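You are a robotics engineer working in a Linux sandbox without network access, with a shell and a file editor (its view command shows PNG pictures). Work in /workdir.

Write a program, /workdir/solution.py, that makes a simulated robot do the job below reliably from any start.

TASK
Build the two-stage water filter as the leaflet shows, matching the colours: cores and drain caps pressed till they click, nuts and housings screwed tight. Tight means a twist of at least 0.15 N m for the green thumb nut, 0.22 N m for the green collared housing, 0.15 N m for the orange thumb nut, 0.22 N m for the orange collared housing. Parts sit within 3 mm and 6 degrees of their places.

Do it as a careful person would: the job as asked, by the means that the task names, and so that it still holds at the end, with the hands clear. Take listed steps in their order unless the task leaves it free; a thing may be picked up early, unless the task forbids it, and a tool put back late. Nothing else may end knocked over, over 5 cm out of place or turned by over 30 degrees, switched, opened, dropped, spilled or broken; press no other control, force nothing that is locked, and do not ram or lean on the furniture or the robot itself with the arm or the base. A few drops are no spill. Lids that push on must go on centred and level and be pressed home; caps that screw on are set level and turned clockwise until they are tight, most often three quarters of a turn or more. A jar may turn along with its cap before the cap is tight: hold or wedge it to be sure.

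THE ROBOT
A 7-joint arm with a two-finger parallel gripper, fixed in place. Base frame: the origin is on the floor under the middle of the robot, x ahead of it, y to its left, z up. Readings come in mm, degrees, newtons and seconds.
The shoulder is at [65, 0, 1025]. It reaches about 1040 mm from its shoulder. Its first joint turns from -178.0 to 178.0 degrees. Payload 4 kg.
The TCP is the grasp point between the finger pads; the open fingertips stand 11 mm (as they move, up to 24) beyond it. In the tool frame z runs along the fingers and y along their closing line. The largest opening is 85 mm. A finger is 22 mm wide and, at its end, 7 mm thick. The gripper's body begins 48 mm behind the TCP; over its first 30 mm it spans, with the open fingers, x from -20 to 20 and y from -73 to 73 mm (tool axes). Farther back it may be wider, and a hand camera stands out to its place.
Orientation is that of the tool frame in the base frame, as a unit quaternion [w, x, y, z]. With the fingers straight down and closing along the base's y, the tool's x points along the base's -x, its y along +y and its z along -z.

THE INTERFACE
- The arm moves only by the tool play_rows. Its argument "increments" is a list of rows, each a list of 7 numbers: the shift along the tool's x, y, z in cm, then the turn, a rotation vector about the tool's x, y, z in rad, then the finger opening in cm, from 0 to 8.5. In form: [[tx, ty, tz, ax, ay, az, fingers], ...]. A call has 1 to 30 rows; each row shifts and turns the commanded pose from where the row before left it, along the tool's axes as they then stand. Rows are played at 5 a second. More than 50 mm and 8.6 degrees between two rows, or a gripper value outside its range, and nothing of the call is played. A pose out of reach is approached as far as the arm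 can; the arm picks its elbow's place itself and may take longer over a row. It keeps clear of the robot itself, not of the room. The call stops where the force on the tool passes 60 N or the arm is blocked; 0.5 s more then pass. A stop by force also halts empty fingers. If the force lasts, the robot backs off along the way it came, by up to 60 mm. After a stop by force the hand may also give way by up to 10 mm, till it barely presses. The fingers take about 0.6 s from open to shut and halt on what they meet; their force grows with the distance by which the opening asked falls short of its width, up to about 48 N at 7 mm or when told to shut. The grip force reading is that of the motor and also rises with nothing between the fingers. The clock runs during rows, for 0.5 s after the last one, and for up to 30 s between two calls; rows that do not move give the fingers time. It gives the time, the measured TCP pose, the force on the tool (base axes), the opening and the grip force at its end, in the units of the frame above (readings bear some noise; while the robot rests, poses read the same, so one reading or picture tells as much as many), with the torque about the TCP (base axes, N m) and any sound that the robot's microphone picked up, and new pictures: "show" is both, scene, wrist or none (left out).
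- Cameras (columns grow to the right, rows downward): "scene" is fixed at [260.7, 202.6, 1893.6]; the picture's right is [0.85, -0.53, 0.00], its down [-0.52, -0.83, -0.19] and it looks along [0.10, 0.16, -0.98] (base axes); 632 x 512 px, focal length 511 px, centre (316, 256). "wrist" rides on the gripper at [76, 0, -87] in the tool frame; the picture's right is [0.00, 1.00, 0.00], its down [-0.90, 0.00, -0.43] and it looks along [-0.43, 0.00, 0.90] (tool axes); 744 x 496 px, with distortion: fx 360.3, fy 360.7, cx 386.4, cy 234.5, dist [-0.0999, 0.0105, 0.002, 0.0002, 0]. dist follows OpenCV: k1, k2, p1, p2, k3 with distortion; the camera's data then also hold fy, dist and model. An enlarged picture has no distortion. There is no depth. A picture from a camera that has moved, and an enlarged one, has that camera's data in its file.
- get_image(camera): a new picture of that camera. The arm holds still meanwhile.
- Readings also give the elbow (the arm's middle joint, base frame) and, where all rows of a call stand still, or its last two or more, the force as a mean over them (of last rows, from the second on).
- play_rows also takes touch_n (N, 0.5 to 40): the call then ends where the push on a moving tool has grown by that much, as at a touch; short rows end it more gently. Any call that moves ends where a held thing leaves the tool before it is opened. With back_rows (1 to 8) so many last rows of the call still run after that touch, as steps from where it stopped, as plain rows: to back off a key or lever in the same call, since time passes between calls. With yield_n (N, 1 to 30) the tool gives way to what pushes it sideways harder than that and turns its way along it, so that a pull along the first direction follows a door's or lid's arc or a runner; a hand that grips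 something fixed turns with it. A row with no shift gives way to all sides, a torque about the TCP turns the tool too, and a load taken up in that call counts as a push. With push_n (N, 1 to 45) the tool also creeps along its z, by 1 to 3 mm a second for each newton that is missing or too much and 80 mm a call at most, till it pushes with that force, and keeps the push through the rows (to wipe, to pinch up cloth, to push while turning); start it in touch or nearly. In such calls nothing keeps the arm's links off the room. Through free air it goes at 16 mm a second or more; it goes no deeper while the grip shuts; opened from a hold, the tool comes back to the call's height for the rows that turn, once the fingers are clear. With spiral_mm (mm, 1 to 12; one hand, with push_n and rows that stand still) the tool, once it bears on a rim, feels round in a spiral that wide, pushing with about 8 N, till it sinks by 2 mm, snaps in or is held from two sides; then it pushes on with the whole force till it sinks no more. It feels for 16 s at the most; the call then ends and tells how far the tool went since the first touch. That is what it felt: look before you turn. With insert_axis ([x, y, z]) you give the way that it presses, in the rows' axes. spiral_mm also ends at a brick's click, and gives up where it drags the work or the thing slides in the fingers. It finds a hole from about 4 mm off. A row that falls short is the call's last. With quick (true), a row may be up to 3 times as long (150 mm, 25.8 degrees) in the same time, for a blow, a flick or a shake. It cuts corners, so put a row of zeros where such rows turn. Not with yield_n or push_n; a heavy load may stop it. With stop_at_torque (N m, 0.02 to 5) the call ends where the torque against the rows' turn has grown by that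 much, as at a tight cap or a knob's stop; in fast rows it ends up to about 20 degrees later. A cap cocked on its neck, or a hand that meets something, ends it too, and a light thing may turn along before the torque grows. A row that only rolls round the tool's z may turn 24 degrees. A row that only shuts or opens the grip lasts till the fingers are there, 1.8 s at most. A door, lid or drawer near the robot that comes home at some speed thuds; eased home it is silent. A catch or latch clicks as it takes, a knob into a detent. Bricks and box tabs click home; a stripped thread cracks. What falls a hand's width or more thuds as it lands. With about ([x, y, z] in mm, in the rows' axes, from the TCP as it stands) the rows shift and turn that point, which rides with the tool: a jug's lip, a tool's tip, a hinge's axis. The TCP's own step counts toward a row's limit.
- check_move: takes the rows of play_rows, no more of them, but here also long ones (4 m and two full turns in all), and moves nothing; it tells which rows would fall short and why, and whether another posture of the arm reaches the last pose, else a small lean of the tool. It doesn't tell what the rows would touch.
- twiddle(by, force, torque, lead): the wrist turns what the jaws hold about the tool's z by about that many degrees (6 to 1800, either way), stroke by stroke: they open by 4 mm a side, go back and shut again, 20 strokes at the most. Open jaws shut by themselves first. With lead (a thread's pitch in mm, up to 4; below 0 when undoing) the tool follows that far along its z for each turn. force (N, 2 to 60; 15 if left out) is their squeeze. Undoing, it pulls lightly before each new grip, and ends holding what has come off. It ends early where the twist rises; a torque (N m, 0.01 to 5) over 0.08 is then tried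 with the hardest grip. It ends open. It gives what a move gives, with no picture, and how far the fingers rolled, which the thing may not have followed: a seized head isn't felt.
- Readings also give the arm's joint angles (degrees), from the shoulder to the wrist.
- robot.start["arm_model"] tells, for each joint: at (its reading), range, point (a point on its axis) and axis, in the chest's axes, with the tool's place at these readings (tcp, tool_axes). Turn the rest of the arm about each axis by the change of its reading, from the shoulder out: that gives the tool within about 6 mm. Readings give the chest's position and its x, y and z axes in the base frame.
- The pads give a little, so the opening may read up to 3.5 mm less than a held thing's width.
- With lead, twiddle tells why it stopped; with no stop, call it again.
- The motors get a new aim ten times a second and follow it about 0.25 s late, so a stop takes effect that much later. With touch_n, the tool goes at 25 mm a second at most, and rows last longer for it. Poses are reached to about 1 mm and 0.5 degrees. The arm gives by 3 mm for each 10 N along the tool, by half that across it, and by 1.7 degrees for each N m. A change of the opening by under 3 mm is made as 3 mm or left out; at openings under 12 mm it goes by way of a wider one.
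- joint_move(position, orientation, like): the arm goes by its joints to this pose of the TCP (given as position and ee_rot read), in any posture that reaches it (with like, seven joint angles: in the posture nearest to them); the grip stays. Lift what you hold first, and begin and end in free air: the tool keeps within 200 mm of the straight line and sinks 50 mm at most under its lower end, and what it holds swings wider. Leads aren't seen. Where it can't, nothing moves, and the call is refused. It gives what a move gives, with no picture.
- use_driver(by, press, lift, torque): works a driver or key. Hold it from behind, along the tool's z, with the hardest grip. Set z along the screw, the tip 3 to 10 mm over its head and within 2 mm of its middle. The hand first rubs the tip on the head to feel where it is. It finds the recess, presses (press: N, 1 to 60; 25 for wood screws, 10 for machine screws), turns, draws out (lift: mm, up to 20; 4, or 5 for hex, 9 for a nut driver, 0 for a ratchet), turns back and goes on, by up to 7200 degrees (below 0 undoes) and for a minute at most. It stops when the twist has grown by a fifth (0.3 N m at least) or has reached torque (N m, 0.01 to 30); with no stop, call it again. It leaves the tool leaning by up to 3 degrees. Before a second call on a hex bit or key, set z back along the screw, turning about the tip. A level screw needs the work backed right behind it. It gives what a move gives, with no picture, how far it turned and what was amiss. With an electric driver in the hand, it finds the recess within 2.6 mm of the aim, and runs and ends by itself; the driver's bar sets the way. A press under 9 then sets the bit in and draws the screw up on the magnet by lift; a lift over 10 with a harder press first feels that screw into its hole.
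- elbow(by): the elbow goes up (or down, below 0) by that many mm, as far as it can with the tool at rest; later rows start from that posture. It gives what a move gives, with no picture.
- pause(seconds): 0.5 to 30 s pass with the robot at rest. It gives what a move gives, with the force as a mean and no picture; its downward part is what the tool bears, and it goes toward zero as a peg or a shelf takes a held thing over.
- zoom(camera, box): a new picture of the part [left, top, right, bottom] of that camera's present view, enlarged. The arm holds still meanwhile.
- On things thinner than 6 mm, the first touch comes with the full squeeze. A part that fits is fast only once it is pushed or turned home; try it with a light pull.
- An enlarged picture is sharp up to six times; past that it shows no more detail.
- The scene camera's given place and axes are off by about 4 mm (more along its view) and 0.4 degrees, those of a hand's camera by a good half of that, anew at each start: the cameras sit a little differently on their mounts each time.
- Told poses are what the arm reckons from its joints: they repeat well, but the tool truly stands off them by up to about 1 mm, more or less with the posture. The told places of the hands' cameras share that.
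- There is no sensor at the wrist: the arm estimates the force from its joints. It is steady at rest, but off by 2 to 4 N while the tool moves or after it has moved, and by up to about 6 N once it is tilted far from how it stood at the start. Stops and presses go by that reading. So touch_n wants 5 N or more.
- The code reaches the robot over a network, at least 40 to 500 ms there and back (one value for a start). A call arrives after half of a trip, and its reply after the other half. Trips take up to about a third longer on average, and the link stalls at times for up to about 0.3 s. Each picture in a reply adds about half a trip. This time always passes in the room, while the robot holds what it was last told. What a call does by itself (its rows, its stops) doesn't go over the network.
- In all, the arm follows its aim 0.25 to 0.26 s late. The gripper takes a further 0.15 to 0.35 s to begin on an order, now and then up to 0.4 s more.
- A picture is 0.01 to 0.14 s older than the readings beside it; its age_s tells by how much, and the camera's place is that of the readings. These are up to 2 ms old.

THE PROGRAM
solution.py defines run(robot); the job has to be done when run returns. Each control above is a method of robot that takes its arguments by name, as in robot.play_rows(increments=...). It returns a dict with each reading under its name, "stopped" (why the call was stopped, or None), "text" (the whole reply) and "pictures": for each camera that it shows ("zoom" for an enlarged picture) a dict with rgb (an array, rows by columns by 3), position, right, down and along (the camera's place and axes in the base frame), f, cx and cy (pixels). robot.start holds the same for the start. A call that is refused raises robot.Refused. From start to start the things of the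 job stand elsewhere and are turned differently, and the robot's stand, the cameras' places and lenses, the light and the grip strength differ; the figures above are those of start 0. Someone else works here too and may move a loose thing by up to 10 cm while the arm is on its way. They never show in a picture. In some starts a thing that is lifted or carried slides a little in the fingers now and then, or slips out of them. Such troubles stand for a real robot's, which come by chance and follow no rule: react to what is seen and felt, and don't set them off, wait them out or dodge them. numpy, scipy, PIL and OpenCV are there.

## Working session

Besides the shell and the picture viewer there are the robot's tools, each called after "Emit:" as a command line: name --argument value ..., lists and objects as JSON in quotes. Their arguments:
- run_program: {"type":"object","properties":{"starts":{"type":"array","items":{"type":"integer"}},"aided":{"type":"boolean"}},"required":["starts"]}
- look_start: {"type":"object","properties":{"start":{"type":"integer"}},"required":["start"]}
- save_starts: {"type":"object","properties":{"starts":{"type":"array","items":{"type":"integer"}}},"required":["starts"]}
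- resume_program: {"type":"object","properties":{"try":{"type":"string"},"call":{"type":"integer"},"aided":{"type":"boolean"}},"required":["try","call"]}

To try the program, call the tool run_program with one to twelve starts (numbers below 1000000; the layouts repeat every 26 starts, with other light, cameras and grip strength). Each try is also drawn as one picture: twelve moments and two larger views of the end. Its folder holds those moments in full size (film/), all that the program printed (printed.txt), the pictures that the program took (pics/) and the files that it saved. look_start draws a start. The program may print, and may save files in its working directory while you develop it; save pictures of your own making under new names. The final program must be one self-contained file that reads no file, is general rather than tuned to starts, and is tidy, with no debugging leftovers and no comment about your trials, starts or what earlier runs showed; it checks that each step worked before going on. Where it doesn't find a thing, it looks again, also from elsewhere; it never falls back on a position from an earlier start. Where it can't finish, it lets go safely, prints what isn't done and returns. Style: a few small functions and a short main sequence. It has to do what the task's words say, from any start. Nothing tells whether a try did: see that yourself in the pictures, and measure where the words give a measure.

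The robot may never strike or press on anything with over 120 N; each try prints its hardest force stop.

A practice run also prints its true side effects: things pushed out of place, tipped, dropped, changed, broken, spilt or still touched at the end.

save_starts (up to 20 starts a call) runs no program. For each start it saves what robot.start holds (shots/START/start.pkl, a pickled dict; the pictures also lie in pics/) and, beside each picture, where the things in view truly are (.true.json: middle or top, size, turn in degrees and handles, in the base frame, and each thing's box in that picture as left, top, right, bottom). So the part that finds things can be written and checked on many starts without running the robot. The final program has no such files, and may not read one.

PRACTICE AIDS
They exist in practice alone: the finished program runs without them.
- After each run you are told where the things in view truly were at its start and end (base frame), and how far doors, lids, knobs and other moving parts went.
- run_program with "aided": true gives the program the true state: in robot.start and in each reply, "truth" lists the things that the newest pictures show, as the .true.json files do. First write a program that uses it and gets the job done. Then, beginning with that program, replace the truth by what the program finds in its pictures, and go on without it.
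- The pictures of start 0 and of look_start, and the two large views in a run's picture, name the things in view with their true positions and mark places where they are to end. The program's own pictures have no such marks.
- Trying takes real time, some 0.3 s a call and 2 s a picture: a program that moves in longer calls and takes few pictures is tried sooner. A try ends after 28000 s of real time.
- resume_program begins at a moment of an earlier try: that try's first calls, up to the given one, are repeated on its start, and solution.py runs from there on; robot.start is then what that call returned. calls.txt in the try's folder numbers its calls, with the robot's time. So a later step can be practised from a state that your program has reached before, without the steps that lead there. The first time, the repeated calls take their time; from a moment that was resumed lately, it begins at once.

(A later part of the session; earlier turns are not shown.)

```bash
cd /workdir && wc -l src/*.py && cat src/a_base.py src/b_parts.py
```

```text
   96 src/a_base.py
  111 src/b_parts.py
  194 src/c_vision.py
  142 src/c_wfind.py
   94 src/d_reach.py
  147 src/d_sbench.py
  156 src/e_arm.py
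  123 src/f_survey.py
  119 src/g_plan.py
  205 src/h_handle.py
   74 src/i_seal.py
  131 src/j_fasten.py
   53 src/z_main.py
 1645 total
"""Builds the two-stage water filter shown on the leaflet.

Lengths are in mm and angles in degrees. A pose is a 4x4 matrix. Every part is a solid of
revolution: its pose has its origin in the middle of its lower end and its z along its axis.
"""
import copy
import functools
import itertools
from dataclasses import dataclass, replace

import cv2
import numpy as np
from scipy import ndimage, optimize
from scipy.spatial import ConvexHull
from scipy.spatial.transform import Rotation

X, Y, Z = np.eye(3)


class Trouble(Exception):
    """A step did not work out."""


# ---------------------------------------------------------------- geometry

def unit(v):
    return v / np.maximum(np.linalg.norm(v, axis=-1, keepdims=True), 1e-9)


def wrap(angle):
    return (angle + 180) % 360 - 180


def heading(v):
    return np.degrees(np.arctan2(v[1], v[0]))


def angle_between(a, b):
    return np.degrees(np.arccos(np.clip(unit(a) @ unit(b), -1, 1)))


def turn(axis, degrees):
    return cv2.Rodrigues(unit(axis) * np.radians(degrees))[0]


def pose_of(position, axes=np.eye(3)):
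    pose = np.eye(4)
    pose[:3, :3], pose[:3, 3] = axes, position
    return pose


def carried(pose, points):
    return points @ pose[:3, :3].T + pose[:3, 3]


def shifted(pose, by):
    return pose_of(pose[:3, 3] + by, pose[:3, :3])


def swung(pose, rotation, pivot):
    return pose_of(pivot + rotation @ (pose[:3, 3] - pivot), rotation @ pose[:3, :3])


def angle_apart(a, b):
    return np.degrees(np.arccos(np.clip((np.sum(a[:3, :3] * b[:3, :3]) - 1) / 2, -1, 1)))


def between(start, goal, step):
    """Poses on the straight way from start to goal, at most a step and 8 degrees apart."""
    shift, spin = goal[:3, 3] - start[:3, 3], Rotation.from_matrix(goal[:3, :3] @ start[:3, :3].T).as_rotvec()
    count = int(max(np.linalg.norm(shift) / step, angle_apart(start, goal) / 8)) + 1
    return [pose_of(start[:3, 3] + shift * share, Rotation.from_rotvec(spin * share).as_matrix() @ start[:3, :3])
            for share in np.arange(1, count + 1) / count]


def tool_axes(yaw, lean=0.0, roll=0.0):
    """Fingers down with the camera's side towards yaw; lean swings the fingertips to that side, roll to its left."""
    return turn(Z, yaw) @ turn(X, 180 + roll) @ turn(Y, lean)


def yaw_lean_roll(pose):
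    yaw, roll = heading(pose[:3, 1]) + 90, -np.degrees(np.arcsin(pose[2, 1]))
    ahead, _, down = pose[:3, 2] @ tool_axes(yaw, 0, roll)
    return yaw, np.degrees(np.arctan2(ahead, down)), roll


def circle(count):
    angles = np.arange(count) * 2 * np.pi / count
    return np.stack([np.cos(angles), np.sin(angles), 0 * angles], axis=1)


def finger_reach(opening):
    """How far the fingertips stand beyond the TCP."""
    return np.interp(opening, [0, 11, 22, 37, 48, 58, 72, 85], [24.4, 24.4, 24.2, 22.9, 21.4, 19.4, 15.7, 10.8])


# ---------------------------------------------------------------- the parts

@dataclass(frozen=True)
class Kind:
    """A sort of part. Solids and glass are cylinders (from, to, radius) along its axis.

    bore is the radius of the hole through its first solid, and rests are the ways in which it
    can lie on a table: (tilt of its axis, height of its origin).
    """
    form: str
    colour: str
    solids: tuple
    rests: tuple
    bore: float = 0.0
    glass: tuple = ()

    @property
    def name(self):
        return f"{self.colour} {self.form}"

    @property
    def length(self):
        return max(solid[1] for solid in self.solids)

    @property
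    def radius(self):
        return max(solid[2] for solid in self.solids)


def puck(form, colour, height, radius, bore):
    return Kind(form, colour, ((0, height, radius),), ((0, 0), (90, radius - 0.5)), bore)


STAGES = ("green", "orange")
DISC = {colour: puck("disc", colour, height, 18.5, 7.0)
        for colour, height in (("white", 10), ("black", 10), ("blue", 11), ("yellow", 8))}
NUT = {colour: puck("nut", colour, 11, 14.9, 4.8) for colour in STAGES}
FELT = DISC["white"]
CAP = puck("cap", "red", 14, 10.5, 0)
SEAL = Kind("seal", "black", ((0, 4, 29.1),), ((0, 0),), 23.6)
BOSS = {colour: Kind("boss", colour, ((0, 16, 22.5),), ((0, 44),), 6.4) for colour in STAGES}
CORE = {colour: Kind("core", colour, ((0.5, 12, 5.5), (12, 15, 18.5), (15, 62, 6.0), (63, 77.5, 3.9)), ((103, 21),))
        for colour in STAGES}
HOUSING = {colour: Kind("housing", colour, ((0, 18, 28.8), (90, 98, 5.9)), ((92, 29), (0, 0)), 23.5, ((18, 90, 26.7),))
           for colour in STAGES}
STACKS = {"green": ("white", "black", "white", "black", "white"),
          "orange": ("yellow", "blue", "blue", "blue", "yellow")}
LOOSE = (*HOUSING.values(), *CORE.values(), *DISC.values(), *NUT.values(), CAP, SEAL)


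@dataclass(frozen=True)
class Step:
    """A part and its place: it ends so high above the top of its stage's boss, and lies higher by loose until it is made fast."""
    stage: str
    kind: Kind
    height: float
    loose: float = 0.0

    def __str__(self):
        return f"the {self.kind.name} of the {self.stage} stage"


def leaflet_steps():
    def stacked(stage, layers):
        return 3 + sum(DISC[colour].length for colour in STACKS[stage][:layers])

    return [*(Step(stage, SEAL, -16, 9) for stage in STAGES),
            *(Step(stage, CORE[stage], -12, 3) for stage in STAGES),
            *(Step(stage, DISC[STACKS[stage][layer]], stacked(stage, layer)) for layer in range(5) for stage in STAGES),
            *(Step(stage, NUT[stage], stacked(stage, 5), 60 - stacked(stage, 5)) for stage in STAGES),
            *(Step(stage, HOUSING[stage], -12, 6) for stage in STAGES),
            *(Step(stage, CAP, 77, 1) for stage in STAGES)]


@dataclass(eq=False)
class Part:
    kind: Kind
    pose: np.ndarray
    score: float = 1.0

    @property
    def middle(self):
        return carried(self.pose, Z * self.kind.length / 2)

    @property
    def tilt(self):
        return angle_between(self.pose[:3, 2], Z)

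    def overlaps(self, other):
        """Whether the two must be one and the same part."""
        reach = max(1.6 * self.kind.radius, self.kind.length)
        return other.kind is self.kind and np.linalg.norm(other.middle - self.middle) < reach


def centred(kind, place, level, rest, towards):
    """The pose of a part that rests on a level with the middle of its widest piece over a place."""
    low, high, _ = max(kind.solids, key=lambda solid: solid[2])
    axes = turn(Z, towards) @ turn(Y, rest[0])
    return pose_of([*(place - axes[:, 2] * (low + high) / 2)[:2], level + rest[1]], axes)


def aslant(kind, middle, *tilts):
    """Poses of a part about a middle, leaning every way by each of these angles."""
    leans = [turn(axis, tilt) for tilt in tilts for axis in circle(8 if tilt else 1)]
    return [pose_of(middle - axes[:, 2] * kind.length / 2, axes) for axes in leans]


def hull_points(kind, pose, margin=0.0):
    return carried(pose, np.concatenate([circle(12) * (r + margin) + Z * height
                                         for low, high, r in kind.solids + kind.glass
                                         for height in (low - margin, high + margin)]))
```

```bash
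cd /workdir && cat src/c_vision.py src/c_wfind.py
```

```text
# ---------------------------------------------------------------- pictures

HUES = {"red": (-12, 13), "orange": (14, 30), "yellow": (37, 56), "green": (95, 160), "blue": (200, 232)}
SATURATIONS = {"red": 0.36, "orange": 0.45, "yellow": 0.5, "green": 0.3, "blue": 0.42}


class View:
    """A picture with its camera; mount corrects the camera's told pose, and screens are parts that hide others."""

    def __init__(self, picture, mount=np.eye(4), hand=None, screens=()):
        self.rgb, self.hand, self.screens = picture["rgb"], hand, screens
        self.told = pose_of(picture["position"], np.column_stack([picture[k] for k in ("right", "down", "along")]))
        self.pose = self.told @ mount
        self.eye = self.pose[:3, 3]
        self.focal = np.array([picture["f"], picture.get("fy", picture["f"])])
        self.centre = np.array([picture["cx"], picture["cy"]]) - 0.5
        self.distortion = picture.get("dist", np.zeros(5))
        self.size = np.array(self.rgb.shape[1::-1])

    def project(self, points):
        local = (points - self.eye) @ self.pose[:3, :3]
        x, y = (local[..., k] / np.maximum(local[..., 2], 1e-3) for k in (0, 1))
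        k1, k2, p1, p2, _ = self.distortion
        r2 = np.minimum(x * x + y * y, 4.0)
        radial = 1 + k1 * r2 + k2 * r2 * r2
        bent = np.stack([x * radial + 2 * p1 * x * y + p2 * (r2 + 2 * x * x),
                         y * radial + 2 * p2 * x * y + p1 * (r2 + 2 * y * y)], axis=-1)
        return bent * self.focal + self.centre

    def on_level(self, pixels, z):
        """The points at height z that these pixels show."""
        flat = ((np.reshape(pixels, (-1, 1, 2)) - self.centre) / self.focal).astype(float)
        flat = cv2.undistortPoints(flat, np.eye(3), np.asarray(self.distortion, float))[:, 0]
        rays = np.column_stack([flat, np.ones(len(flat))]) @ self.pose[:3, :3].T
        return self.eye + rays * (z - self.eye[2]) / np.minimum(rays[:, 2:], -1e-3)

    def pixels_per_mm(self, points):
        return self.focal[0] / np.maximum((points - self.eye) @ self.pose[:3, 2], 1.0)

    def frames(self, points, margin=2):
        pixels = self.project(points)
        return np.all((pixels > margin) & (pixels < self.size - 1 - margin), axis=-1)

    def shows(self, points, margin=2):
        """Which points lie in the picture, and behind neither the hand nor a screen."""
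        shown = self.frames(points, margin) & ~hidden_by_hand(points, self.eye, *self.hand)
        for part in self.screens:
            shown &= ~hidden_by_part(points, self.eye, part.kind, part.pose)
        return shown


def ramp(values, middle, width):
    return np.clip((values - middle) / width + 0.5, 0, 1)


def hsv_layers(rgb):
    return cv2.split(cv2.cvtColor(cv2.GaussianBlur(rgb.astype(np.float32), (0, 0), 0.7), cv2.COLOR_RGB2HSV))


def hue_mask(layers, colour):
    """How surely each pixel has this colour, from 0 to 1."""
    hue, saturation, value = layers
    low, high = HUES[colour]
    in_hue = (high - low) / 2 - np.abs(wrap(hue - (low + high) / 2))
    return ramp(in_hue, 0, 4) * ramp(saturation, SATURATIONS[colour], 0.12) * ramp(value, 22, 15)


def sample(image, pixels):
    grid = pixels.reshape(-1, pixels.shape[-2], 2).astype(np.float32)
    values = cv2.remap(image, grid, None, cv2.INTER_LINEAR, borderMode=cv2.BORDER_REPLICATE)
    return values.reshape(pixels.shape[:-1] + image.shape[2:])


def has_colour(view, part):
    """Whether the upper end of a standing part shows the part's colour."""
    low, high, radius = part.kind.solids[-1]
    ring = carried(part.pose, high * Z + circle(24) * (radius + part.kind.bore * (low == 0)) / 2)
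    layers, pixels = hsv_layers(view.rgb), view.project(ring[view.shows(ring)])
    if len(pixels) < 3:
        return False
    shown = [colour for colour in HUES if sample(hue_mask(layers, colour), pixels).mean() > 0.4]
    bright = np.median(sample(layers[2], pixels)) > 0.48 * np.percentile(layers[2], 80)
    return part.kind.colour in (shown or ["white" if bright else "black"])


def hidden_by_hand(points, eye, tool, opening):
    """Which points lie behind a finger or the palm."""
    rays = points[:, None] + (eye - points)[:, None] * np.linspace(0, 0.95, 96)[:, None]
    x, y, z = np.moveaxis(carried(np.linalg.inv(tool), rays), -1, 0)
    back, out = finger_reach(opening) - z, np.abs(y) - opening / 2
    finger = (np.abs(x) < 12.5) & (back > -1.5) & (out > -1.2) & (out < 9 + 0.25 * back)
    slit = np.interp(z, [-70, finger_reach(opening) - 42], [5, opening / 2 - 1]) * (z > -50)
    links = (np.abs(x) < 21) & (back > 36) & (np.abs(y) >= slit) & (np.abs(y) < 76)
    return (finger | links).any(axis=1)


def hidden_by_part(points, eye, kind, pose=np.eye(4)):
    """Which points lie behind a part."""
    rays = carried(np.linalg.inv(pose), points[:, None] + unit(eye - points)[:, None] * np.geomspace(0.7, 100, 40)[:, None])
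    height, radius = rays[..., 2], np.hypot(rays[..., 0], rays[..., 1])
    hidden = np.zeros(len(points), bool)
    for low, high, outer in kind.solids + kind.glass:
        inner = kind.bore if kind.bore and low == 0 else -1
        hidden |= ((height > low + 0.15) & (height < high - 0.15) & (radius < outer - 0.15)
                   & (radius > inner + 0.15)).any(axis=1)
    return hidden


def visible_edges(kind, pose, eye):
    """Points on the rims and outlines of a part that the eye sees, with their directions."""
    eye = carried(np.linalg.inv(pose), eye)
    points, tangents = [], []
    rims = [(height, r) for low, high, r in kind.solids for height in (low, high)]
    rims += [(height, kind.bore) for height in kind.solids[0][:2] if kind.bore]
    for height, r in rims:
        spokes = circle(int(np.clip(5 * r, 24, 110)))
        points.append(spokes * r + height * Z)
        tangents.append(np.cross(Z, spokes))
    for low, high, r in kind.solids:
        heights = np.arange(low + 1, high - 0.5, 1.0)[:, None]
        beside = np.degrees(np.arccos(min(1.0, r / max(np.hypot(*eye[:2]), 1e-6))))
        for side in (-1, 1) if beside > 30 else ():
            points.append(turn(Z, heading(eye) + side * beside)[:, 0] * r + heights * Z)
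            tangents.append(np.tile(Z, (len(heights), 1)))
    points, tangents = np.concatenate(points), np.concatenate(tangents)
    seen = ~hidden_by_part(points, eye, kind)
    return carried(pose, points[seen]), tangents[seen] @ pose[:3, :3].T


def edge_strengths(view, features, points, normals, offsets):
    """How clear an edge the picture has at these offsets (mm) across each point's edge, from 0 to 1."""
    scale = view.pixels_per_mm(points)[:, None, None]
    pixels = view.project(points)[:, None] + normals[:, None] * offsets[:, None] * scale
    half = normals[:, None] * np.maximum(0.22 * scale, 1.1)
    contrast = np.sum((sample(features, pixels + half) - sample(features, pixels - half)) ** 2, axis=-1)
    return contrast / (contrast + 0.2 ** 2) + 0.03 * np.sqrt(contrast)


def best_blend(strengths, offsets, slopes, start, spread):
    """The blend of movements that lays the most points on edges, by a narrowing random search."""
    random = np.random.default_rng(0)
    rows, step = np.arange(len(slopes)), offsets[1] - offsets[0]
    mean, covariance = np.zeros(len(start)), np.eye(len(start)) * spread ** 2
    for count in (4000, 1000, 600, 400, 400, 300, 300):
        tries = random.multivariate_normal(mean, covariance, count)
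        tries[0] = mean
        index = np.clip(np.rint((tries @ slopes.T - offsets[0]) / step), 0, len(offsets) - 1).astype(int)
        scores = strengths[rows, index].mean(axis=1) - 0.004 * np.sum((tries + start) ** 2, axis=1)
        best = tries[np.argsort(-scores)[:25]]
        mean = best[0]
        covariance = 1.3 * (best - mean).T @ (best - mean) / len(best) + 1e-9 * np.eye(len(start))
    return mean


def fit(view, kind, pose, shifts, turns=()):
    """Moves a part's model onto its edges in the picture.

    shifts (mm) and turns (axis times degrees) are the ways in which it may move, each as long as
    it is likely to be. Gives the pose and the share of the model's edges that the picture shows.
    """
    pixel = 1 / view.pixels_per_mm(pose[:3, 3])
    layers = np.log(cv2.GaussianBlur(view.rgb.astype(np.float32), (0, 0), max(0.6, 0.08 / pixel)) + 8)
    features = np.dstack([layers, 0.5 * hue_mask(hsv_layers(view.rgb), kind.colour)]) if kind.colour in HUES else layers
    moves = np.array([[*s, 0, 0, 0] for s in shifts] + [[0, 0, 0, *np.radians(t)] for t in turns])
    blend, share = np.zeros(len(moves)), 0.0
    for spread, slack in ((1.0, 0.7), (0.4, 0.4), (0.2, 0.25), (0.1, 0.15)):
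        pivot = carried(pose, Z * kind.length / 2)
        points, tangents = visible_edges(kind, pose, view.eye)
        seen = view.shows(points)
        if seen.sum() < 30:
            return pose, 0.0
        points, tangents = points[seen], tangents[seen]
        pixels = view.project(points)
        normals = unit(view.project(points + 0.1 * tangents) - pixels) @ [[0, 1], [-1, 0]]
        steps = moves[:, None, :3] + np.cross(moves[:, None, 3:], points - pivot)
        slopes = 100 * np.sum((view.project(points + 0.01 * steps) - pixels) * normals, axis=-1).T
        slopes /= view.pixels_per_mm(points)[:, None]
        span = 1.5 + 2.5 * spread * np.linalg.norm(slopes, axis=1).max()
        offsets = np.arange(-span, span, max(0.04, slack / 4))
        sharp = edge_strengths(view, features, points, normals, offsets)
        strengths = ndimage.gaussian_filter1d(sharp, slack / (offsets[1] - offsets[0]), axis=1)
        change = best_blend(strengths / np.percentile(strengths.max(axis=1), 80), offsets, slopes, blend, spread)
        blend += change
        move = change @ moves
        pose = shifted(swung(pose, Rotation.from_rotvec(move[3:]).as_matrix(), pivot), move[:3])
        near = np.abs(offsets - (slopes @ change)[:, None]) < 0.35
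        share = np.mean((sharp * near).max(axis=1) > 0.3)
    return pose, share


def locate(view, kind, guesses, across=2.5):
    """The part that fits the picture best, free to shift and lean from any of these poses."""
    fits = [fit(view, kind, guess, [across * X, across * Y, 2.5 * Z], 4.5 * guess[:3, :2].T) for guess in guesses]
    return Part(kind, *max(fits, key=lambda one: one[1]))
# ---------------------------------------------------------------- finding parts

class Chart:
    """A view redrawn as a map of the table round a point, with a mask for each colour."""
    CELLS = 800

    def __init__(self, view, focus):
        self.view, self.level = view, focus[2]
        self.cell = 2.4 * np.linalg.norm(focus - view.eye) / self.CELLS
        self.corner = focus[:2] - self.cell * self.CELLS / 2
        grid = self.points(np.dstack(np.meshgrid(np.arange(self.CELLS), np.arange(self.CELLS))))
        self.framed = view.frames(grid)
        rgb = sample(view.rgb, view.project(grid)).astype(np.float32)
        layers = _, saturation, value = hsv_layers(rgb)
        self.masks = {colour: hue_mask(layers, colour) * self.framed for colour in HUES}
        red, _, blue = cv2.split(np.log(cv2.GaussianBlur(rgb, (0, 0), 1.2) + 4))
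        pale = self.framed & (saturation < 0.3) & (value > 50)
        warmth = red - blue - (np.percentile((red - blue)[pale], 20) if pale.any() else 0)
        lighter, darker = (cv2.morphologyEx(np.log(value + 4), way, self.square(44))
                           for way in (cv2.MORPH_TOPHAT, cv2.MORPH_BLACKHAT))
        plain = ramp(warmth, 0.05, 0.06) * ramp(-saturation, -0.42, 0.1) * self.framed
        self.masks["white"] = plain * ramp(lighter, 0.2, 0.12)
        self.masks["black"] = plain * ramp(darker, 0.38, 0.2)
        self.masks["paper"] = pale * ramp(warmth, 0.12, 0.04) * (value > np.median(value[self.framed]))
        self.masks["wood"] = self.framed * ramp(warmth, 0.5, 0.1)

    def square(self, side):
        return np.ones((int(side / self.cell) | 1,) * 2, np.uint8)

    def points(self, cells):
        flat = self.corner + np.asarray(cells) * self.cell
        return np.concatenate([flat, np.full_like(flat[..., :1], self.level)], axis=-1)

    def cells(self, points):
        """Where points show on the map."""
        eye = self.view.eye
        flat = eye[:2] + (points[..., :2] - eye[:2]) * (eye[2] - self.level) / np.maximum(eye[2] - points[..., 2:], 1)
        return (flat - self.corner) / self.cell

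    def behind(self, cell, z):
        """The point at height z that shows in a cell."""
        eye = self.view.eye
        return eye + (self.points(cell) - eye) * (eye[2] - z) / (eye[2] - self.level)

    def silhouette(self, kind, pose):
        """The coloured area of a part as a small image, and the cell of that image's corner."""
        spokes = circle(20)
        cells = self.cells(hull_points(kind, pose, 5))
        corner = np.floor(cells.min(axis=0)).astype(int)
        image = np.zeros(np.ceil(cells.max(axis=0) - corner).astype(int)[::-1] + 1, np.uint8)

        def area(radius, *heights):
            outline = self.cells(carried(pose, np.concatenate([spokes * radius + Z * h for h in heights]))) - corner
            return cv2.fillConvexPoly(0 * image, cv2.convexHull((outline * 16).astype(np.int32)), 1, shift=4) > 0

        eye = carried(np.linalg.inv(pose), self.view.eye)[2]
        for body in sorted(kind.solids + kind.glass, key=lambda body: -max(body[0] - eye, eye - body[1])):
            low, high, radius = body
            image[area(radius - self.cell / 2, low, high)] = body not in kind.glass
            if kind.bore and low == 0:
                image[area(kind.bore, low) & area(kind.bore, high)] = 0
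        return image, corner

    def cover(self, kind, pose, widened=0):
        """Which cells a part colours."""
        image, corner = self.silhouette(kind, pose)
        return window(cv2.dilate(image, self.square(widened)), -corner, self.framed.shape)


def window(image, corner, shape):
    return cv2.warpAffine(image, np.array([[1.0, 0, -corner[0]], [0, 1, -corner[1]]]), tuple(map(int, shape[::-1])))


def best_match(chart, mask, box, kind, pose):
    """Slides a part's silhouette over a box of the mask: how well it fits where it fits best, and the pose there."""
    image, corner = chart.silhouette(kind, pose)
    halo = cv2.dilate(image, chart.square(9)) - image
    weights = (image / image.sum() - halo / halo.sum()).astype(np.float32)
    first = box[:2] - np.rint(ndimage.center_of_mass(image)[::-1]).astype(int)
    scores = cv2.matchTemplate(window(mask, first, box[:1:-1] + image.shape), weights, cv2.TM_CCORR)
    _, score, _, place = cv2.minMaxLoc(scores)
    origin = chart.behind(chart.cells(pose[:3, 3]) + first + place - corner, pose[2, 3])
    return score, image.sum(), pose_of(origin, pose[:3, :3])


def refit(view, part, spread=2.0):
    """Lays a part that rests on a level top onto its edges; the score is the share of them that show."""
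    turns = [2 * spread * Z] if part.tilt > 45 else []
    return Part(part.kind, *fit(view, part.kind, part.pose, [spread * X, spread * Y], turns))


def explain_patch(chart, mask, patch, box, guesses, level):
    """Yields the parts whose silhouettes, one after the other, fit a patch of a mask best."""
    centre = box[:2] + box[2:] / 2
    while patch.sum() * chart.cell ** 2 > 180:
        options = [(kind, centred(kind, chart.behind(centre, level + rest[1]), level, rest, towards))
                   for kind, rest in guesses for towards in (range(0, 360, 10) if rest[0] else [0])]
        for keep in (10, 1):
            matches = [(*best_match(chart, mask, box, kind, pose), kind) for kind, pose in options]
            matches.sort(key=lambda match: -match[0] * min(1, match[1] / patch.sum()) ** 0.2)
            options = [(kind, pose) for _, _, pose, kind in matches[:keep]]
        score, _, pose, kind = matches[0]
        if score < 0.52:
            return
        mask, patch = (image * (1 - chart.cover(kind, pose, 7)) for image in (mask, patch))
        yield Part(kind, pose, score)


def right_way_round(chart, part):
    """Only its nipple tells on which side of its collar a housing's glass lies, if the collar is seen edge on."""
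    if not part.kind.glass or angle_between(chart.view.eye - part.middle, part.pose[:3, 2]) > 112:
        return True
    nipple = carried(part.pose, (part.kind.length - 3) * Z) + np.concatenate([2 * circle(6), 6 * circle(10)])
    return sample(chart.masks[part.kind.colour], chart.cells(nipple)).max() > 0.4


def guess_parts(chart, guesses, level, allowed):
    """Yields what looks like a part, out of guesses (kind, rest), in the allowed places of a level top."""
    for colour in dict.fromkeys(kind.colour for kind, _ in guesses):
        mask, alike = chart.masks[colour], [guess for guess in guesses if guess[0].colour == colour]
        _, labels, boxes, _ = cv2.connectedComponentsWithStats(cv2.dilate((mask > 0.5).astype(np.uint8), chart.square(5)))
        for label, (*box, area) in enumerate(boxes):
            if not label or area * chart.cell ** 2 < 250 or max(box[2:]) * chart.cell > 400:
                continue
            patch = mask * (labels == label)
            if allowed(chart.points(np.argwhere(patch > 0.5)[::12, ::-1])).sum() * 12 * chart.cell ** 2 < 150:
                continue
            for guess in explain_patch(chart, mask, patch, np.array(box), alike, level):
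                if allowed(guess.middle[None])[0] and chart.view.shows(hull_points(guess.kind, guess.pose)).mean() > 0.9:
                    yield guess


def find_parts(chart, guesses, level, allowed=lambda points: np.ones(len(points), bool)):
    """The guessed parts whose edges the picture bears out. They are wiped off the chart."""
    found = []
    for guess in guess_parts(chart, guesses, level, allowed):
        part = refit(chart.view, guess)
        if part.score > 0.75 and part.score + guess.score > 1.54 and right_way_round(chart, part) \
                and not any(map(part.overlaps, found)):
            found.append(part)
            chart.masks[part.kind.colour] *= 1 - chart.cover(part.kind, part.pose, 7)
    return found
```

```bash
cd /workdir && cat src/d_reach.py src/d_sbench.py src/e_arm.py
```

```text
# ---------------------------------------------------------------- reach and room

UPPER_ARM, FOREARM, WRIST = 420.8, 314.3, 309.5


def wrist_of(pose):
    return pose[:3, 3] - WRIST * pose[:3, 2]


def joints_for(shoulder, pose):
    """The joint angles for a tool pose, with the elbow up."""
    wrist = wrist_of(pose) - shoulder
    bend = np.arccos(np.clip((wrist @ wrist - UPPER_ARM ** 2 - FOREARM ** 2) / (2 * UPPER_ARM * FOREARM), -1, 1))
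    pitch = angle_between(wrist, Z) - np.degrees(np.arctan2(FOREARM * np.sin(bend), UPPER_ARM + FOREARM * np.cos(bend)))
    hand = (turn(Z, heading(wrist)) @ turn(Y, pitch + np.degrees(bend))).T @ pose[:3, :3] @ turn(Z, 180)
    return np.array([heading(wrist), pitch, 0, np.degrees(bend), -heading(hand[:, 2]),
                     angle_between(hand[:, 2], Z), heading(hand[2] * [-1, -1, 1])])


def in_reach(shoulder, pose, slack=0):
    """Whether the arm takes this pose well away from its limits and from a straight wrist."""
    _, _, _, bend, twist, nod, roll = joints_for(shoulder, pose)
    return 24 - slack < bend < 132 + slack and abs(twist) < 125 + slack and 18 - slack < nod < 106 + slack \
        and abs(roll) < 158 + slack


def box_points(x, y, z, spacing):
    grids = [np.linspace(low, high, int(np.ceil((high - low) / spacing)) + 1) for low, high in (x, y, z)]
    points = np.stack(np.meshgrid(*grids), axis=-1).reshape(-1, 3)
    return points[np.isin(points[:, 0], x) | np.isin(points[:, 1], y) | np.isin(points[:, 2], z)]


@functools.lru_cache(64)
def hand_points(opening):
    """Points on the outside of the hand, in the tool frame."""
    tip, half = finger_reach(opening), opening / 2
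    finger = np.concatenate([box_points((-wide, wide), (half, half + thick), (tip - back, tip - back), 8)
                             for back, wide, thick in ((0, 11, 7.5), (10, 11, 13), (22, 12, 16), (36, 14, 22),
                                                       (50, 20, 36))])
    return np.concatenate([
        finger, finger * [1, -1, 1], box_points((-20, 20), (-73, 73), (-80, -48), 21),
        box_points((66, 98), (-15, 15), (-118, -84), 17), box_points((38, 80), (-45, 45), (-180, -125), 30),
        box_points((-57, -30), (-25, 25), (-120, -75), 27),
        *(circle(14) * (38 if back < 130 else 47) - back * Z for back in range(75, 360, 28))])


def block(middle, along, half_length, half_width, top, rounding=0.0):
    """An obstacle that stands on the table: a box with rounded corners."""
    return [*middle[:2], along, half_length - rounding, half_width - rounding, rounding, top]


def part_blocks(kind, pose):
    flat, steep = np.hypot(*pose[:2, 2]), abs(pose[2, 2])
    return [block(middle, heading(pose[:3, 2]), half * flat + r * steep, r, middle[2] + half * steep + r * flat, r * steep)
            for low, high, r in kind.solids + kind.glass
            for half, middle in [((high - low) / 2, carried(pose, Z * (low + high) / 2))]]


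def distances(points, blocks):
    """How far each point is from the nearest block; negative inside one."""
    x, y, along, half_length, half_width, rounding, top = np.array(blocks, float).T
    dx, dy = points[..., :1] - x, points[..., 1:2] - y
    cos, sin = np.cos(np.radians(along)), np.sin(np.radians(along))
    u, v = np.abs(dx * cos + dy * sin) - half_length, np.abs(dy * cos - dx * sin) - half_width
    beside = np.hypot(np.maximum(u, 0), np.maximum(v, 0)) + np.minimum(np.maximum(u, v), 0) - rounding
    above = points[..., 2:] - top
    return (np.hypot(np.maximum(beside, 0), np.maximum(above, 0)) + np.minimum(np.maximum(beside, above), 0)).min(axis=-1)


def sweep(shoulder, start, goal, detour=False):
    """Poses from start to goal along which the wrist swings round the shoulder and never rolls past its stop.

    The detour leads higher up, at an easy reach and with the fingers pointing down.
    """
    def numbers(pose):
        wrist, (yaw, lean, roll) = wrist_of(pose) - shoulder, yaw_lean_roll(pose)
        return np.array([heading(wrist), np.hypot(*wrist[:2]), pose[2, 3], wrap(yaw - heading(wrist)), lean, roll])

    def pose_at(azimuth, radius, z, yaw, lean, roll):
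        axes = tool_axes(azimuth + yaw, lean, roll)
        return pose_of([*(shoulder + radius * turn(Z, azimuth)[:, 0] + WRIST * axes[:, 2])[:2], z], axes)

    def eased(azimuth, radius, z, yaw, lean, roll):
        return np.array([azimuth, np.clip(radius, 400, 560), z + 80, yaw, 0, 0])

    first, last = numbers(start), numbers(goal)
    stops = [first, eased(*first), eased(*last), last] if detour else [first, last]
    poses = [start]
    for a, b in zip(stops, stops[1:]):
        count = int(np.linalg.norm((b - a) / [3.6, 42, 42, 7.5, 6, 6])) + 1
        poses += [pose_at(*(a + (b - a) * k / count)) for k in range(1, count + 1)]
    return poses[:-1] + [goal]


# ---------------------------------------------------------------- the bench

class Bench:
    """What is known of the table and of everything on it."""
    BOSS_HEIGHT, BOSS_SPACING = 60, 106
    PEG_HEIGHT, PEG_SPACING, STEP_HEIGHT = 18, 92, 21

    def __init__(self, table):
        self.table = table
        self.bosses = {}
        self.leaflet, self.stand, self.pegs = [], [], []
        self.loose, self.built = [], {}
        self.ground = []

    @property
    def middle(self):
        return sum(self.bosses.values()) / 2

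    def goal(self, step, above=0.0):
        return pose_of(self.bosses[step.stage] + (step.height + above) * Z)

    def needs(self, kind):
        return sum(step.kind is kind and step not in self.built for step in leaflet_steps())

    def known(self, kind):
        return [part for part in self.loose if part.kind is kind]

    def parts_on(self, stage):
        return [part for step, part in self.built.items() if step.stage == stage]

    def screens(self, step):
        """What stands on a stage besides the step's own part."""
        boss = Part(BOSS[step.stage], pose_of(self.bosses[step.stage] - BOSS[step.stage].length * Z))
        return [boss] + [part for other, part in self.built.items() if other.stage == step.stage and other != step]

    def top_of(self, stage):
        return max([self.bosses[stage][2]] + [part.pose[2, 3] + part.kind.length for part in self.parts_on(stage)])

    def fixed_blocks(self, without=None):
        """The manifold, the leaflet, the stand and what is built, but for one stage."""
        along = heading(self.bosses["orange"] - self.bosses["green"])
        blocks = [block(self.middle, along, length, width, self.table + height)
                  for length, width, height in ((115, 50, 5), (87, 33, 44), (112, 15, 40))]
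        for stage in set(STAGES) - {without}:
            blocks.append(block(self.bosses[stage], 0, 23, 23, self.bosses[stage][2], 23))
            blocks += [b for part in self.parts_on(stage) for b in part_blocks(part.kind, part.pose)]
        return blocks + self.leaflet + self.stand

    def blocks(self, without=None):
        """All obstacles but one loose part or one stage."""
        return self.fixed_blocks(without) + [b for part in self.loose if part is not without
                                             for b in part_blocks(part.kind, part.pose)]

    def free_spots(self, shoulder):
        """The roomiest places within easy reach, among the things that were seen on the table."""
        grid = self.middle * [1, 1, 0] + [[x, y, self.table] for x in range(-330, 331, 22) for y in range(-330, 331, 22)]
        walls = ConvexHull(np.array(self.ground)[:, :2]).equations
        inside = (grid[:, :2] @ walls[:, :2].T + walls[:, 2]).max(axis=1) < -10
        stretch = np.abs(np.linalg.norm((grid - shoulder)[:, :2], axis=1) - 500)
        worth = np.minimum(distances(grid, self.blocks()), 110) - 0.1 * stretch - 1000 * ~inside
        spots = []
        for spot in grid[np.argsort(-worth)[:np.sum(worth > 30)]]:
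            if all(np.linalg.norm(spot - other) > 60 for other in spots):
                spots.append(spot)
        return spots[:6]

    def in_sight(self, points, eye):
        """Which points no fixed thing hides from the eye."""
        rays = points[:, None] + unit(eye - points)[:, None] * np.geomspace(7, 240, 20)[:, None]
        return distances(rays, self.fixed_blocks()).min(axis=1) > 0

    def find_bosses(self, chart):
        found = find_parts(chart, [(kind, kind.rests[0]) for kind in BOSS.values()], self.table)
        for green, orange in itertools.product(*([part for part in found if part.kind is BOSS[s]] for s in STAGES)):
            if abs(np.linalg.norm(green.middle - orange.middle) - self.BOSS_SPACING) < 8:
                self.bosses = {part.kind.colour: carried(part.pose, Z * part.kind.length) for part in (green, orange)}
        return bool(self.bosses)

    def find_leaflet(self, charts):
        """The leaflet's foot is the straight near edge of the large patch of paper behind the manifold."""
        back = np.cross(Z, unit(self.bosses["orange"] - self.bosses["green"]))
        back *= np.sign(back @ self.middle)
        axes, paper = np.column_stack([np.cross(back, Z), back]), []
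        for chart in charts:
            mask = cv2.morphologyEx((chart.masks["paper"] > 0.5).astype(np.uint8), cv2.MORPH_OPEN, chart.square(3))
            _, labels, boxes, centres = cv2.connectedComponentsWithStats(mask)
            large = (boxes[:, 4] * chart.cell ** 2 > 6000) & ((chart.points(centres) - self.middle) @ back > 110)
            paper.append((chart.points(np.argwhere(large[labels] & (labels > 0))[:, ::-1]) - self.middle) @ axes)
        paper = np.concatenate(paper)
        if len(paper) == 0:
            raise Trouble("the leaflet is not in sight")
        strips = np.rint(paper[:, 0] / 10)
        edge = np.array([[10 * strip, paper[strips == strip, 1].min()] for strip in np.unique(strips)])
        lines = [np.polyfit(*edge[[i, j]].T, 1) for i, j in itertools.combinations(range(len(edge)), 2) if j - i > 3]
        on_line = max((np.abs(np.polyval(line, edge[:, 0]) - edge[:, 1]) < 3 for line in lines if abs(line[0]) < 0.5), key=sum)
        line, across = np.polyfit(*edge[on_line].T, 1), edge[on_line, 0]
        first, last = (self.middle + axes @ [u, np.polyval(line, u)] for u in (across[0], across[-1]))
        back, steps = np.cross(Z, unit(last - first)), (0, 10, 20, 35, 50, 70, 100, 130, 200)
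        self.leaflet = [block((first + last) / 2 + back * (near + 100), heading(last - first),
                              np.linalg.norm(last - first) / 2 + 8, 100, self.table + 1.5 * min(far, 175))
                        for near, far in zip(steps, steps[1:])]

    def find_stand(self, chart, seals):
        """The stand is known by the two seals on its pegs; most of its wood lies behind them."""
        for first, second in itertools.combinations([seal.pose[:3, 3] for seal in seals], 2):
            if abs(np.linalg.norm(second - first) - self.PEG_SPACING) < 6:
                middle, along = (first + second) / 2, heading(second - first)
                back = max((turn(Z, along + side)[:, 0] for side in (-90, 90)), key=lambda back: sample(
                    chart.masks["wood"], chart.cells(middle + back * np.arange(45, 90, 3)[:, None])).mean())
                self.pegs = self.pegs or [first.copy(), second.copy()]
                self.stand = [block(middle + back * 27, along, 81, 66, self.table + 6),
                              block(middle + back * 67, along, 81, 26, self.table + 25),
                              *(block(peg, 0, 25, 25, self.table + self.STEP_HEIGHT, 25) for peg in (first, second))]

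    def observe(self, chart, odd=()):
        """Brings the loose parts up to date. Kinds in odd are sought in unusual positions too."""
        eye = chart.view.eye
        seals = find_parts(chart, [(SEAL, SEAL.rests[0])], self.table + self.PEG_HEIGHT)
        self.find_stand(chart, seals)
        gone = [part for part in self.loose if self.is_gone(chart, part)]
        odd = {*odd, *(part.kind for part in self.loose if abs(part.tilt - part.kind.rests[0][0]) > 30)}
        found = seals
        for guesses in ([(kind, kind.rests[0]) for kind in LOOSE], [(kind, rest) for kind in odd for rest in kind.rests[1:]]):
            found += find_parts(chart, guesses, self.table, lambda points: self.in_sight(points, eye))
        self.loose = found + [old for old in self.loose if old not in gone and not any(map(old.overlaps, found))]
        self.ground += [part.middle for part in found]
        return found

    def suspects(self, chart, kind):
        """What is left on an observed chart that may be a part lying aslant or on top of something."""
        def off_leaflet(points):
            return distances(points, self.leaflet) > 0

        known = [part.middle for part in self.loose + list(self.built.values()) if part.kind.colour == kind.colour]
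        known += [top for stage, top in self.bosses.items() if stage == kind.colour]
        return [guess for guess in guess_parts(chart, [(kind, rest) for rest in kind.rests], self.table, off_leaflet)
                if all(np.linalg.norm(chart.cells(guess.middle) - chart.cells(point)) * chart.cell > 22 for point in known)]

    def is_gone(self, chart, part):
        """Whether a part's place is in plain view and bare of its colour."""
        if not (chart.view.shows(hull_points(part.kind, part.pose), 50).all()
                and self.in_sight(part.middle[None], chart.view.eye)[0]):
            return False
        cover = chart.cover(part.kind, part.pose) > 0
        return cover.any() and chart.masks[part.kind.colour][cover].mean() < 0.35


# ---------------------------------------------------------------- the arm

class Arm:
    """Moves the tool to poses in the base frame and keeps the newest readings."""

    def __init__(self, robot):
        self.robot = robot
        self.mount = np.eye(4)
        axis, pitch_axis = robot.start["arm_model"]["point"][:2]
        self.shoulder = np.add(robot.start["chest position"], [*axis[:2], pitch_axis[2]])
        self.wide = robot.start["pictures"]["wrist"]
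        self.clicked = False
        self.load = None
        self.note(robot.start)
        self.opening = self.gap
        self.camera_in_tool = np.linalg.inv(self.pose) @ View(self.wide).told

    def note(self, reply):
        w, x, y, z = reply["ee_rot"]
        self.aim = self.pose = pose_of(reply["position"], Rotation.from_quat([x, y, z, w]).as_matrix())
        self.gap, self.squeeze = reply["finger_gap"], reply["gripper_force"]
        self.joints = np.array(reply["joint angles"])
        self.clicked |= any(sound in str(reply.get("heard")) for sound in ("snap", "click"))
        return reply

    @property
    def holds(self):
        return self.load is not None and self.squeeze > 1.5 and self.gap > self.load.width - 4

    def row(self, step):
        return [*map(float, step[:3, 3] / 10), *map(float, Rotation.from_matrix(step[:3, :3]).as_rotvec()),
                float(np.clip(self.opening, 0, 85) / 10)]

    def play(self, *poses, opening=None, step=45.0, rest=0, **options):
        """Goes through the poses in straight lines. Gives why it stopped early, or None."""
        if opening is not None:
            self.opening = opening
        aims = [self.aim]
        for pose in poses:
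            aims += between(aims[-1], pose, step)
        aims += aims[-1:] * rest
        for first in range(0, len(aims) - 1, 30):
            batch = aims[first:first + 31]
            rows = [self.row(np.linalg.inv(a) @ b) for a, b in zip(batch, batch[1:])]
            stopped = self.note(self.robot.play_rows(increments=rows, show="none", **options))["stopped"]
            if stopped:
                return stopped
            self.aim = batch[-1]
        return None

    def move(self, *poses, **options):
        stopped = self.play(*poses, **options)
        if stopped:
            raise Trouble(f"the arm {stopped}")
        if np.linalg.norm(self.pose[:3, 3] - self.aim[:3, 3]) > 2.5 or angle_apart(self.pose, self.aim) > 1.2:
            self.aim = self.pose

    def settle(self, pose, within=0.5, **options):
        """Goes to a pose in free air and corrects what the arm misses it by."""
        for _ in range(4):
            self.move(pose, rest=1, step=20.0, **options)
            if np.linalg.norm(self.pose[:3, 3] - pose[:3, 3]) < within:
                return
            self.aim = pose_of((self.aim[:3, 3] + 2 * self.pose[:3, 3]) / 3, self.pose[:3, :3])
        if np.linalg.norm(self.pose[:3, 3] - pose[:3, 3]) > 4 or angle_apart(self.pose, pose) > 3:
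            raise Trouble("the arm does not get to its pose")

    def feel(self, pose, force=7, step=5.0):
        """Goes towards a pose until the tool touches something. Gives whether it did."""
        stopped = self.play(pose, step=step, touch_n=force)
        if stopped and "left the tool" in stopped:
            self.grip(self.opening)
            if self.holds or self.load is None:
                stopped = self.play(pose, step=step, touch_n=force)
        if stopped and "force" not in stopped:
            raise Trouble(f"the arm {stopped}")
        return bool(stopped)

    def press(self, force, wipe=0 * X, **options):
        """Pushes along the tool with a force, wiping so far over what it bears on."""
        self.play(shifted(self.aim, wipe), step=0.6, rest=8, push_n=force, **options)
        self.aim = self.pose

    def twist(self, by, torque, pitch):
        """Turns what is between the fingers. Gives whether the twist rose to the torque."""
        stopped = self.note(self.robot.twiddle(by=by, torque=torque, lead=pitch))["stopped"]
        self.opening = self.gap
        if stopped and "torque" not in stopped:
            raise Trouble(f"the turning stopped: {stopped}")
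        return bool(stopped)

    def rise(self, height, step=20.0):
        self.move(shifted(self.aim, height * Z), step=step, rest=1)

    def withdraw(self, height):
        """Rises with empty fingers, past the stop that may come as they part from a thing."""
        goal = shifted(self.pose, height * Z)
        if self.play(goal, step=25.0, rest=1):
            self.move(goal, step=25.0, rest=1)
        self.aim = self.pose

    def grip(self, opening):
        self.play(self.aim, opening=opening, rest=1)

    def repose(self, pose):
        """Goes to a pose high in the air by the joints, so that the elbow ends upright."""
        x, y, z, w = map(float, Rotation.from_matrix(pose[:3, :3]).as_quat())
        try:
            self.note(self.robot.joint_move(position=pose[:3, 3].tolist(), orientation=[w, x, y, z],
                                            like=joints_for(self.shoulder, pose).tolist()))
        except self.robot.Refused:
            self.move(*sweep(self.shoulder, self.aim, pose)[1:], rest=1)

    def unwind(self, table):
        """Rises well clear of everything and brings elbow and wrist back to the middle of their ranges."""
        self.withdraw(max(0, table + 290 - self.pose[2, 3]))
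        away = (self.pose[:3, 3] - self.shoulder) * [1, 1, 0]
        place = self.pose[:3, 3] - away + unit(away) * np.clip(np.linalg.norm(away), 380, 600)
        self.repose(pose_of(place, tool_axes(heading(away))))

    def travel(self, goal, bench, load=None, opening=None):
        """Rises until the way is clear, swings over to the goal and comes down on it."""
        points = hand_points(max(self.opening, opening or 0))
        if load:
            points = np.concatenate([points, hull_points(load.kind, load.pose)])
        blocks = bench.blocks() + [block(bench.middle, 0, 2000, 2000, bench.table)]
        for detour, height in itertools.product((False, True), bench.table + np.arange(40, 380, 20)):
            first, last = (shifted(pose, Z * max(0, height - pose[2, 3])) for pose in (self.aim, goal))
            way = sweep(self.shoulder, first, last, detour)
            if all(in_reach(self.shoulder, pose, 10) for pose in way[1:-1]) and all(
                    distances(carried(pose, points), blocks).min() > 20 for pose in way):
                self.move(first, *way, last, goal, rest=1, opening=opening)
                return
        raise Trouble("there is no clear way for the arm")

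    def look(self):
        return View(self.robot.get_image(camera="wrist")["pictures"]["wrist"], self.mount, (self.pose, self.gap))

    def look_at(self, points, screens=()):
        """An enlarged hand-camera picture that holds these points."""
        told = self.pose @ self.camera_in_tool
        lens = View({**self.wide, "position": told[:3, 3], "right": told[:3, 0], "down": told[:3, 1],
                     "along": told[:3, 2]}, self.mount)
        pixels = lens.project(points)
        half = lens.size / 2 * np.clip((np.ptp(pixels, axis=0) * 1.06 / lens.size).max(), 1 / 6, 0.9)
        middle = np.clip((pixels.min(axis=0) + pixels.max(axis=0)) / 2, half, lens.size - half)
        box = [int(v) for v in (*(middle - half), *(middle + half))]
        picture = self.robot.zoom(camera="wrist", box=box)["pictures"]["zoom"]
        return View(picture, self.mount, (self.pose, self.gap), screens)

    def measure(self, part, shifts, turns=()):
        """The part as an enlarged picture shows it near where it is expected."""
        view = self.look_at(hull_points(part.kind, part.pose, 4 + 2 * np.abs(shifts).max()))
        return Part(part.kind, *fit(view, part.kind, part.pose, shifts, turns))
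```

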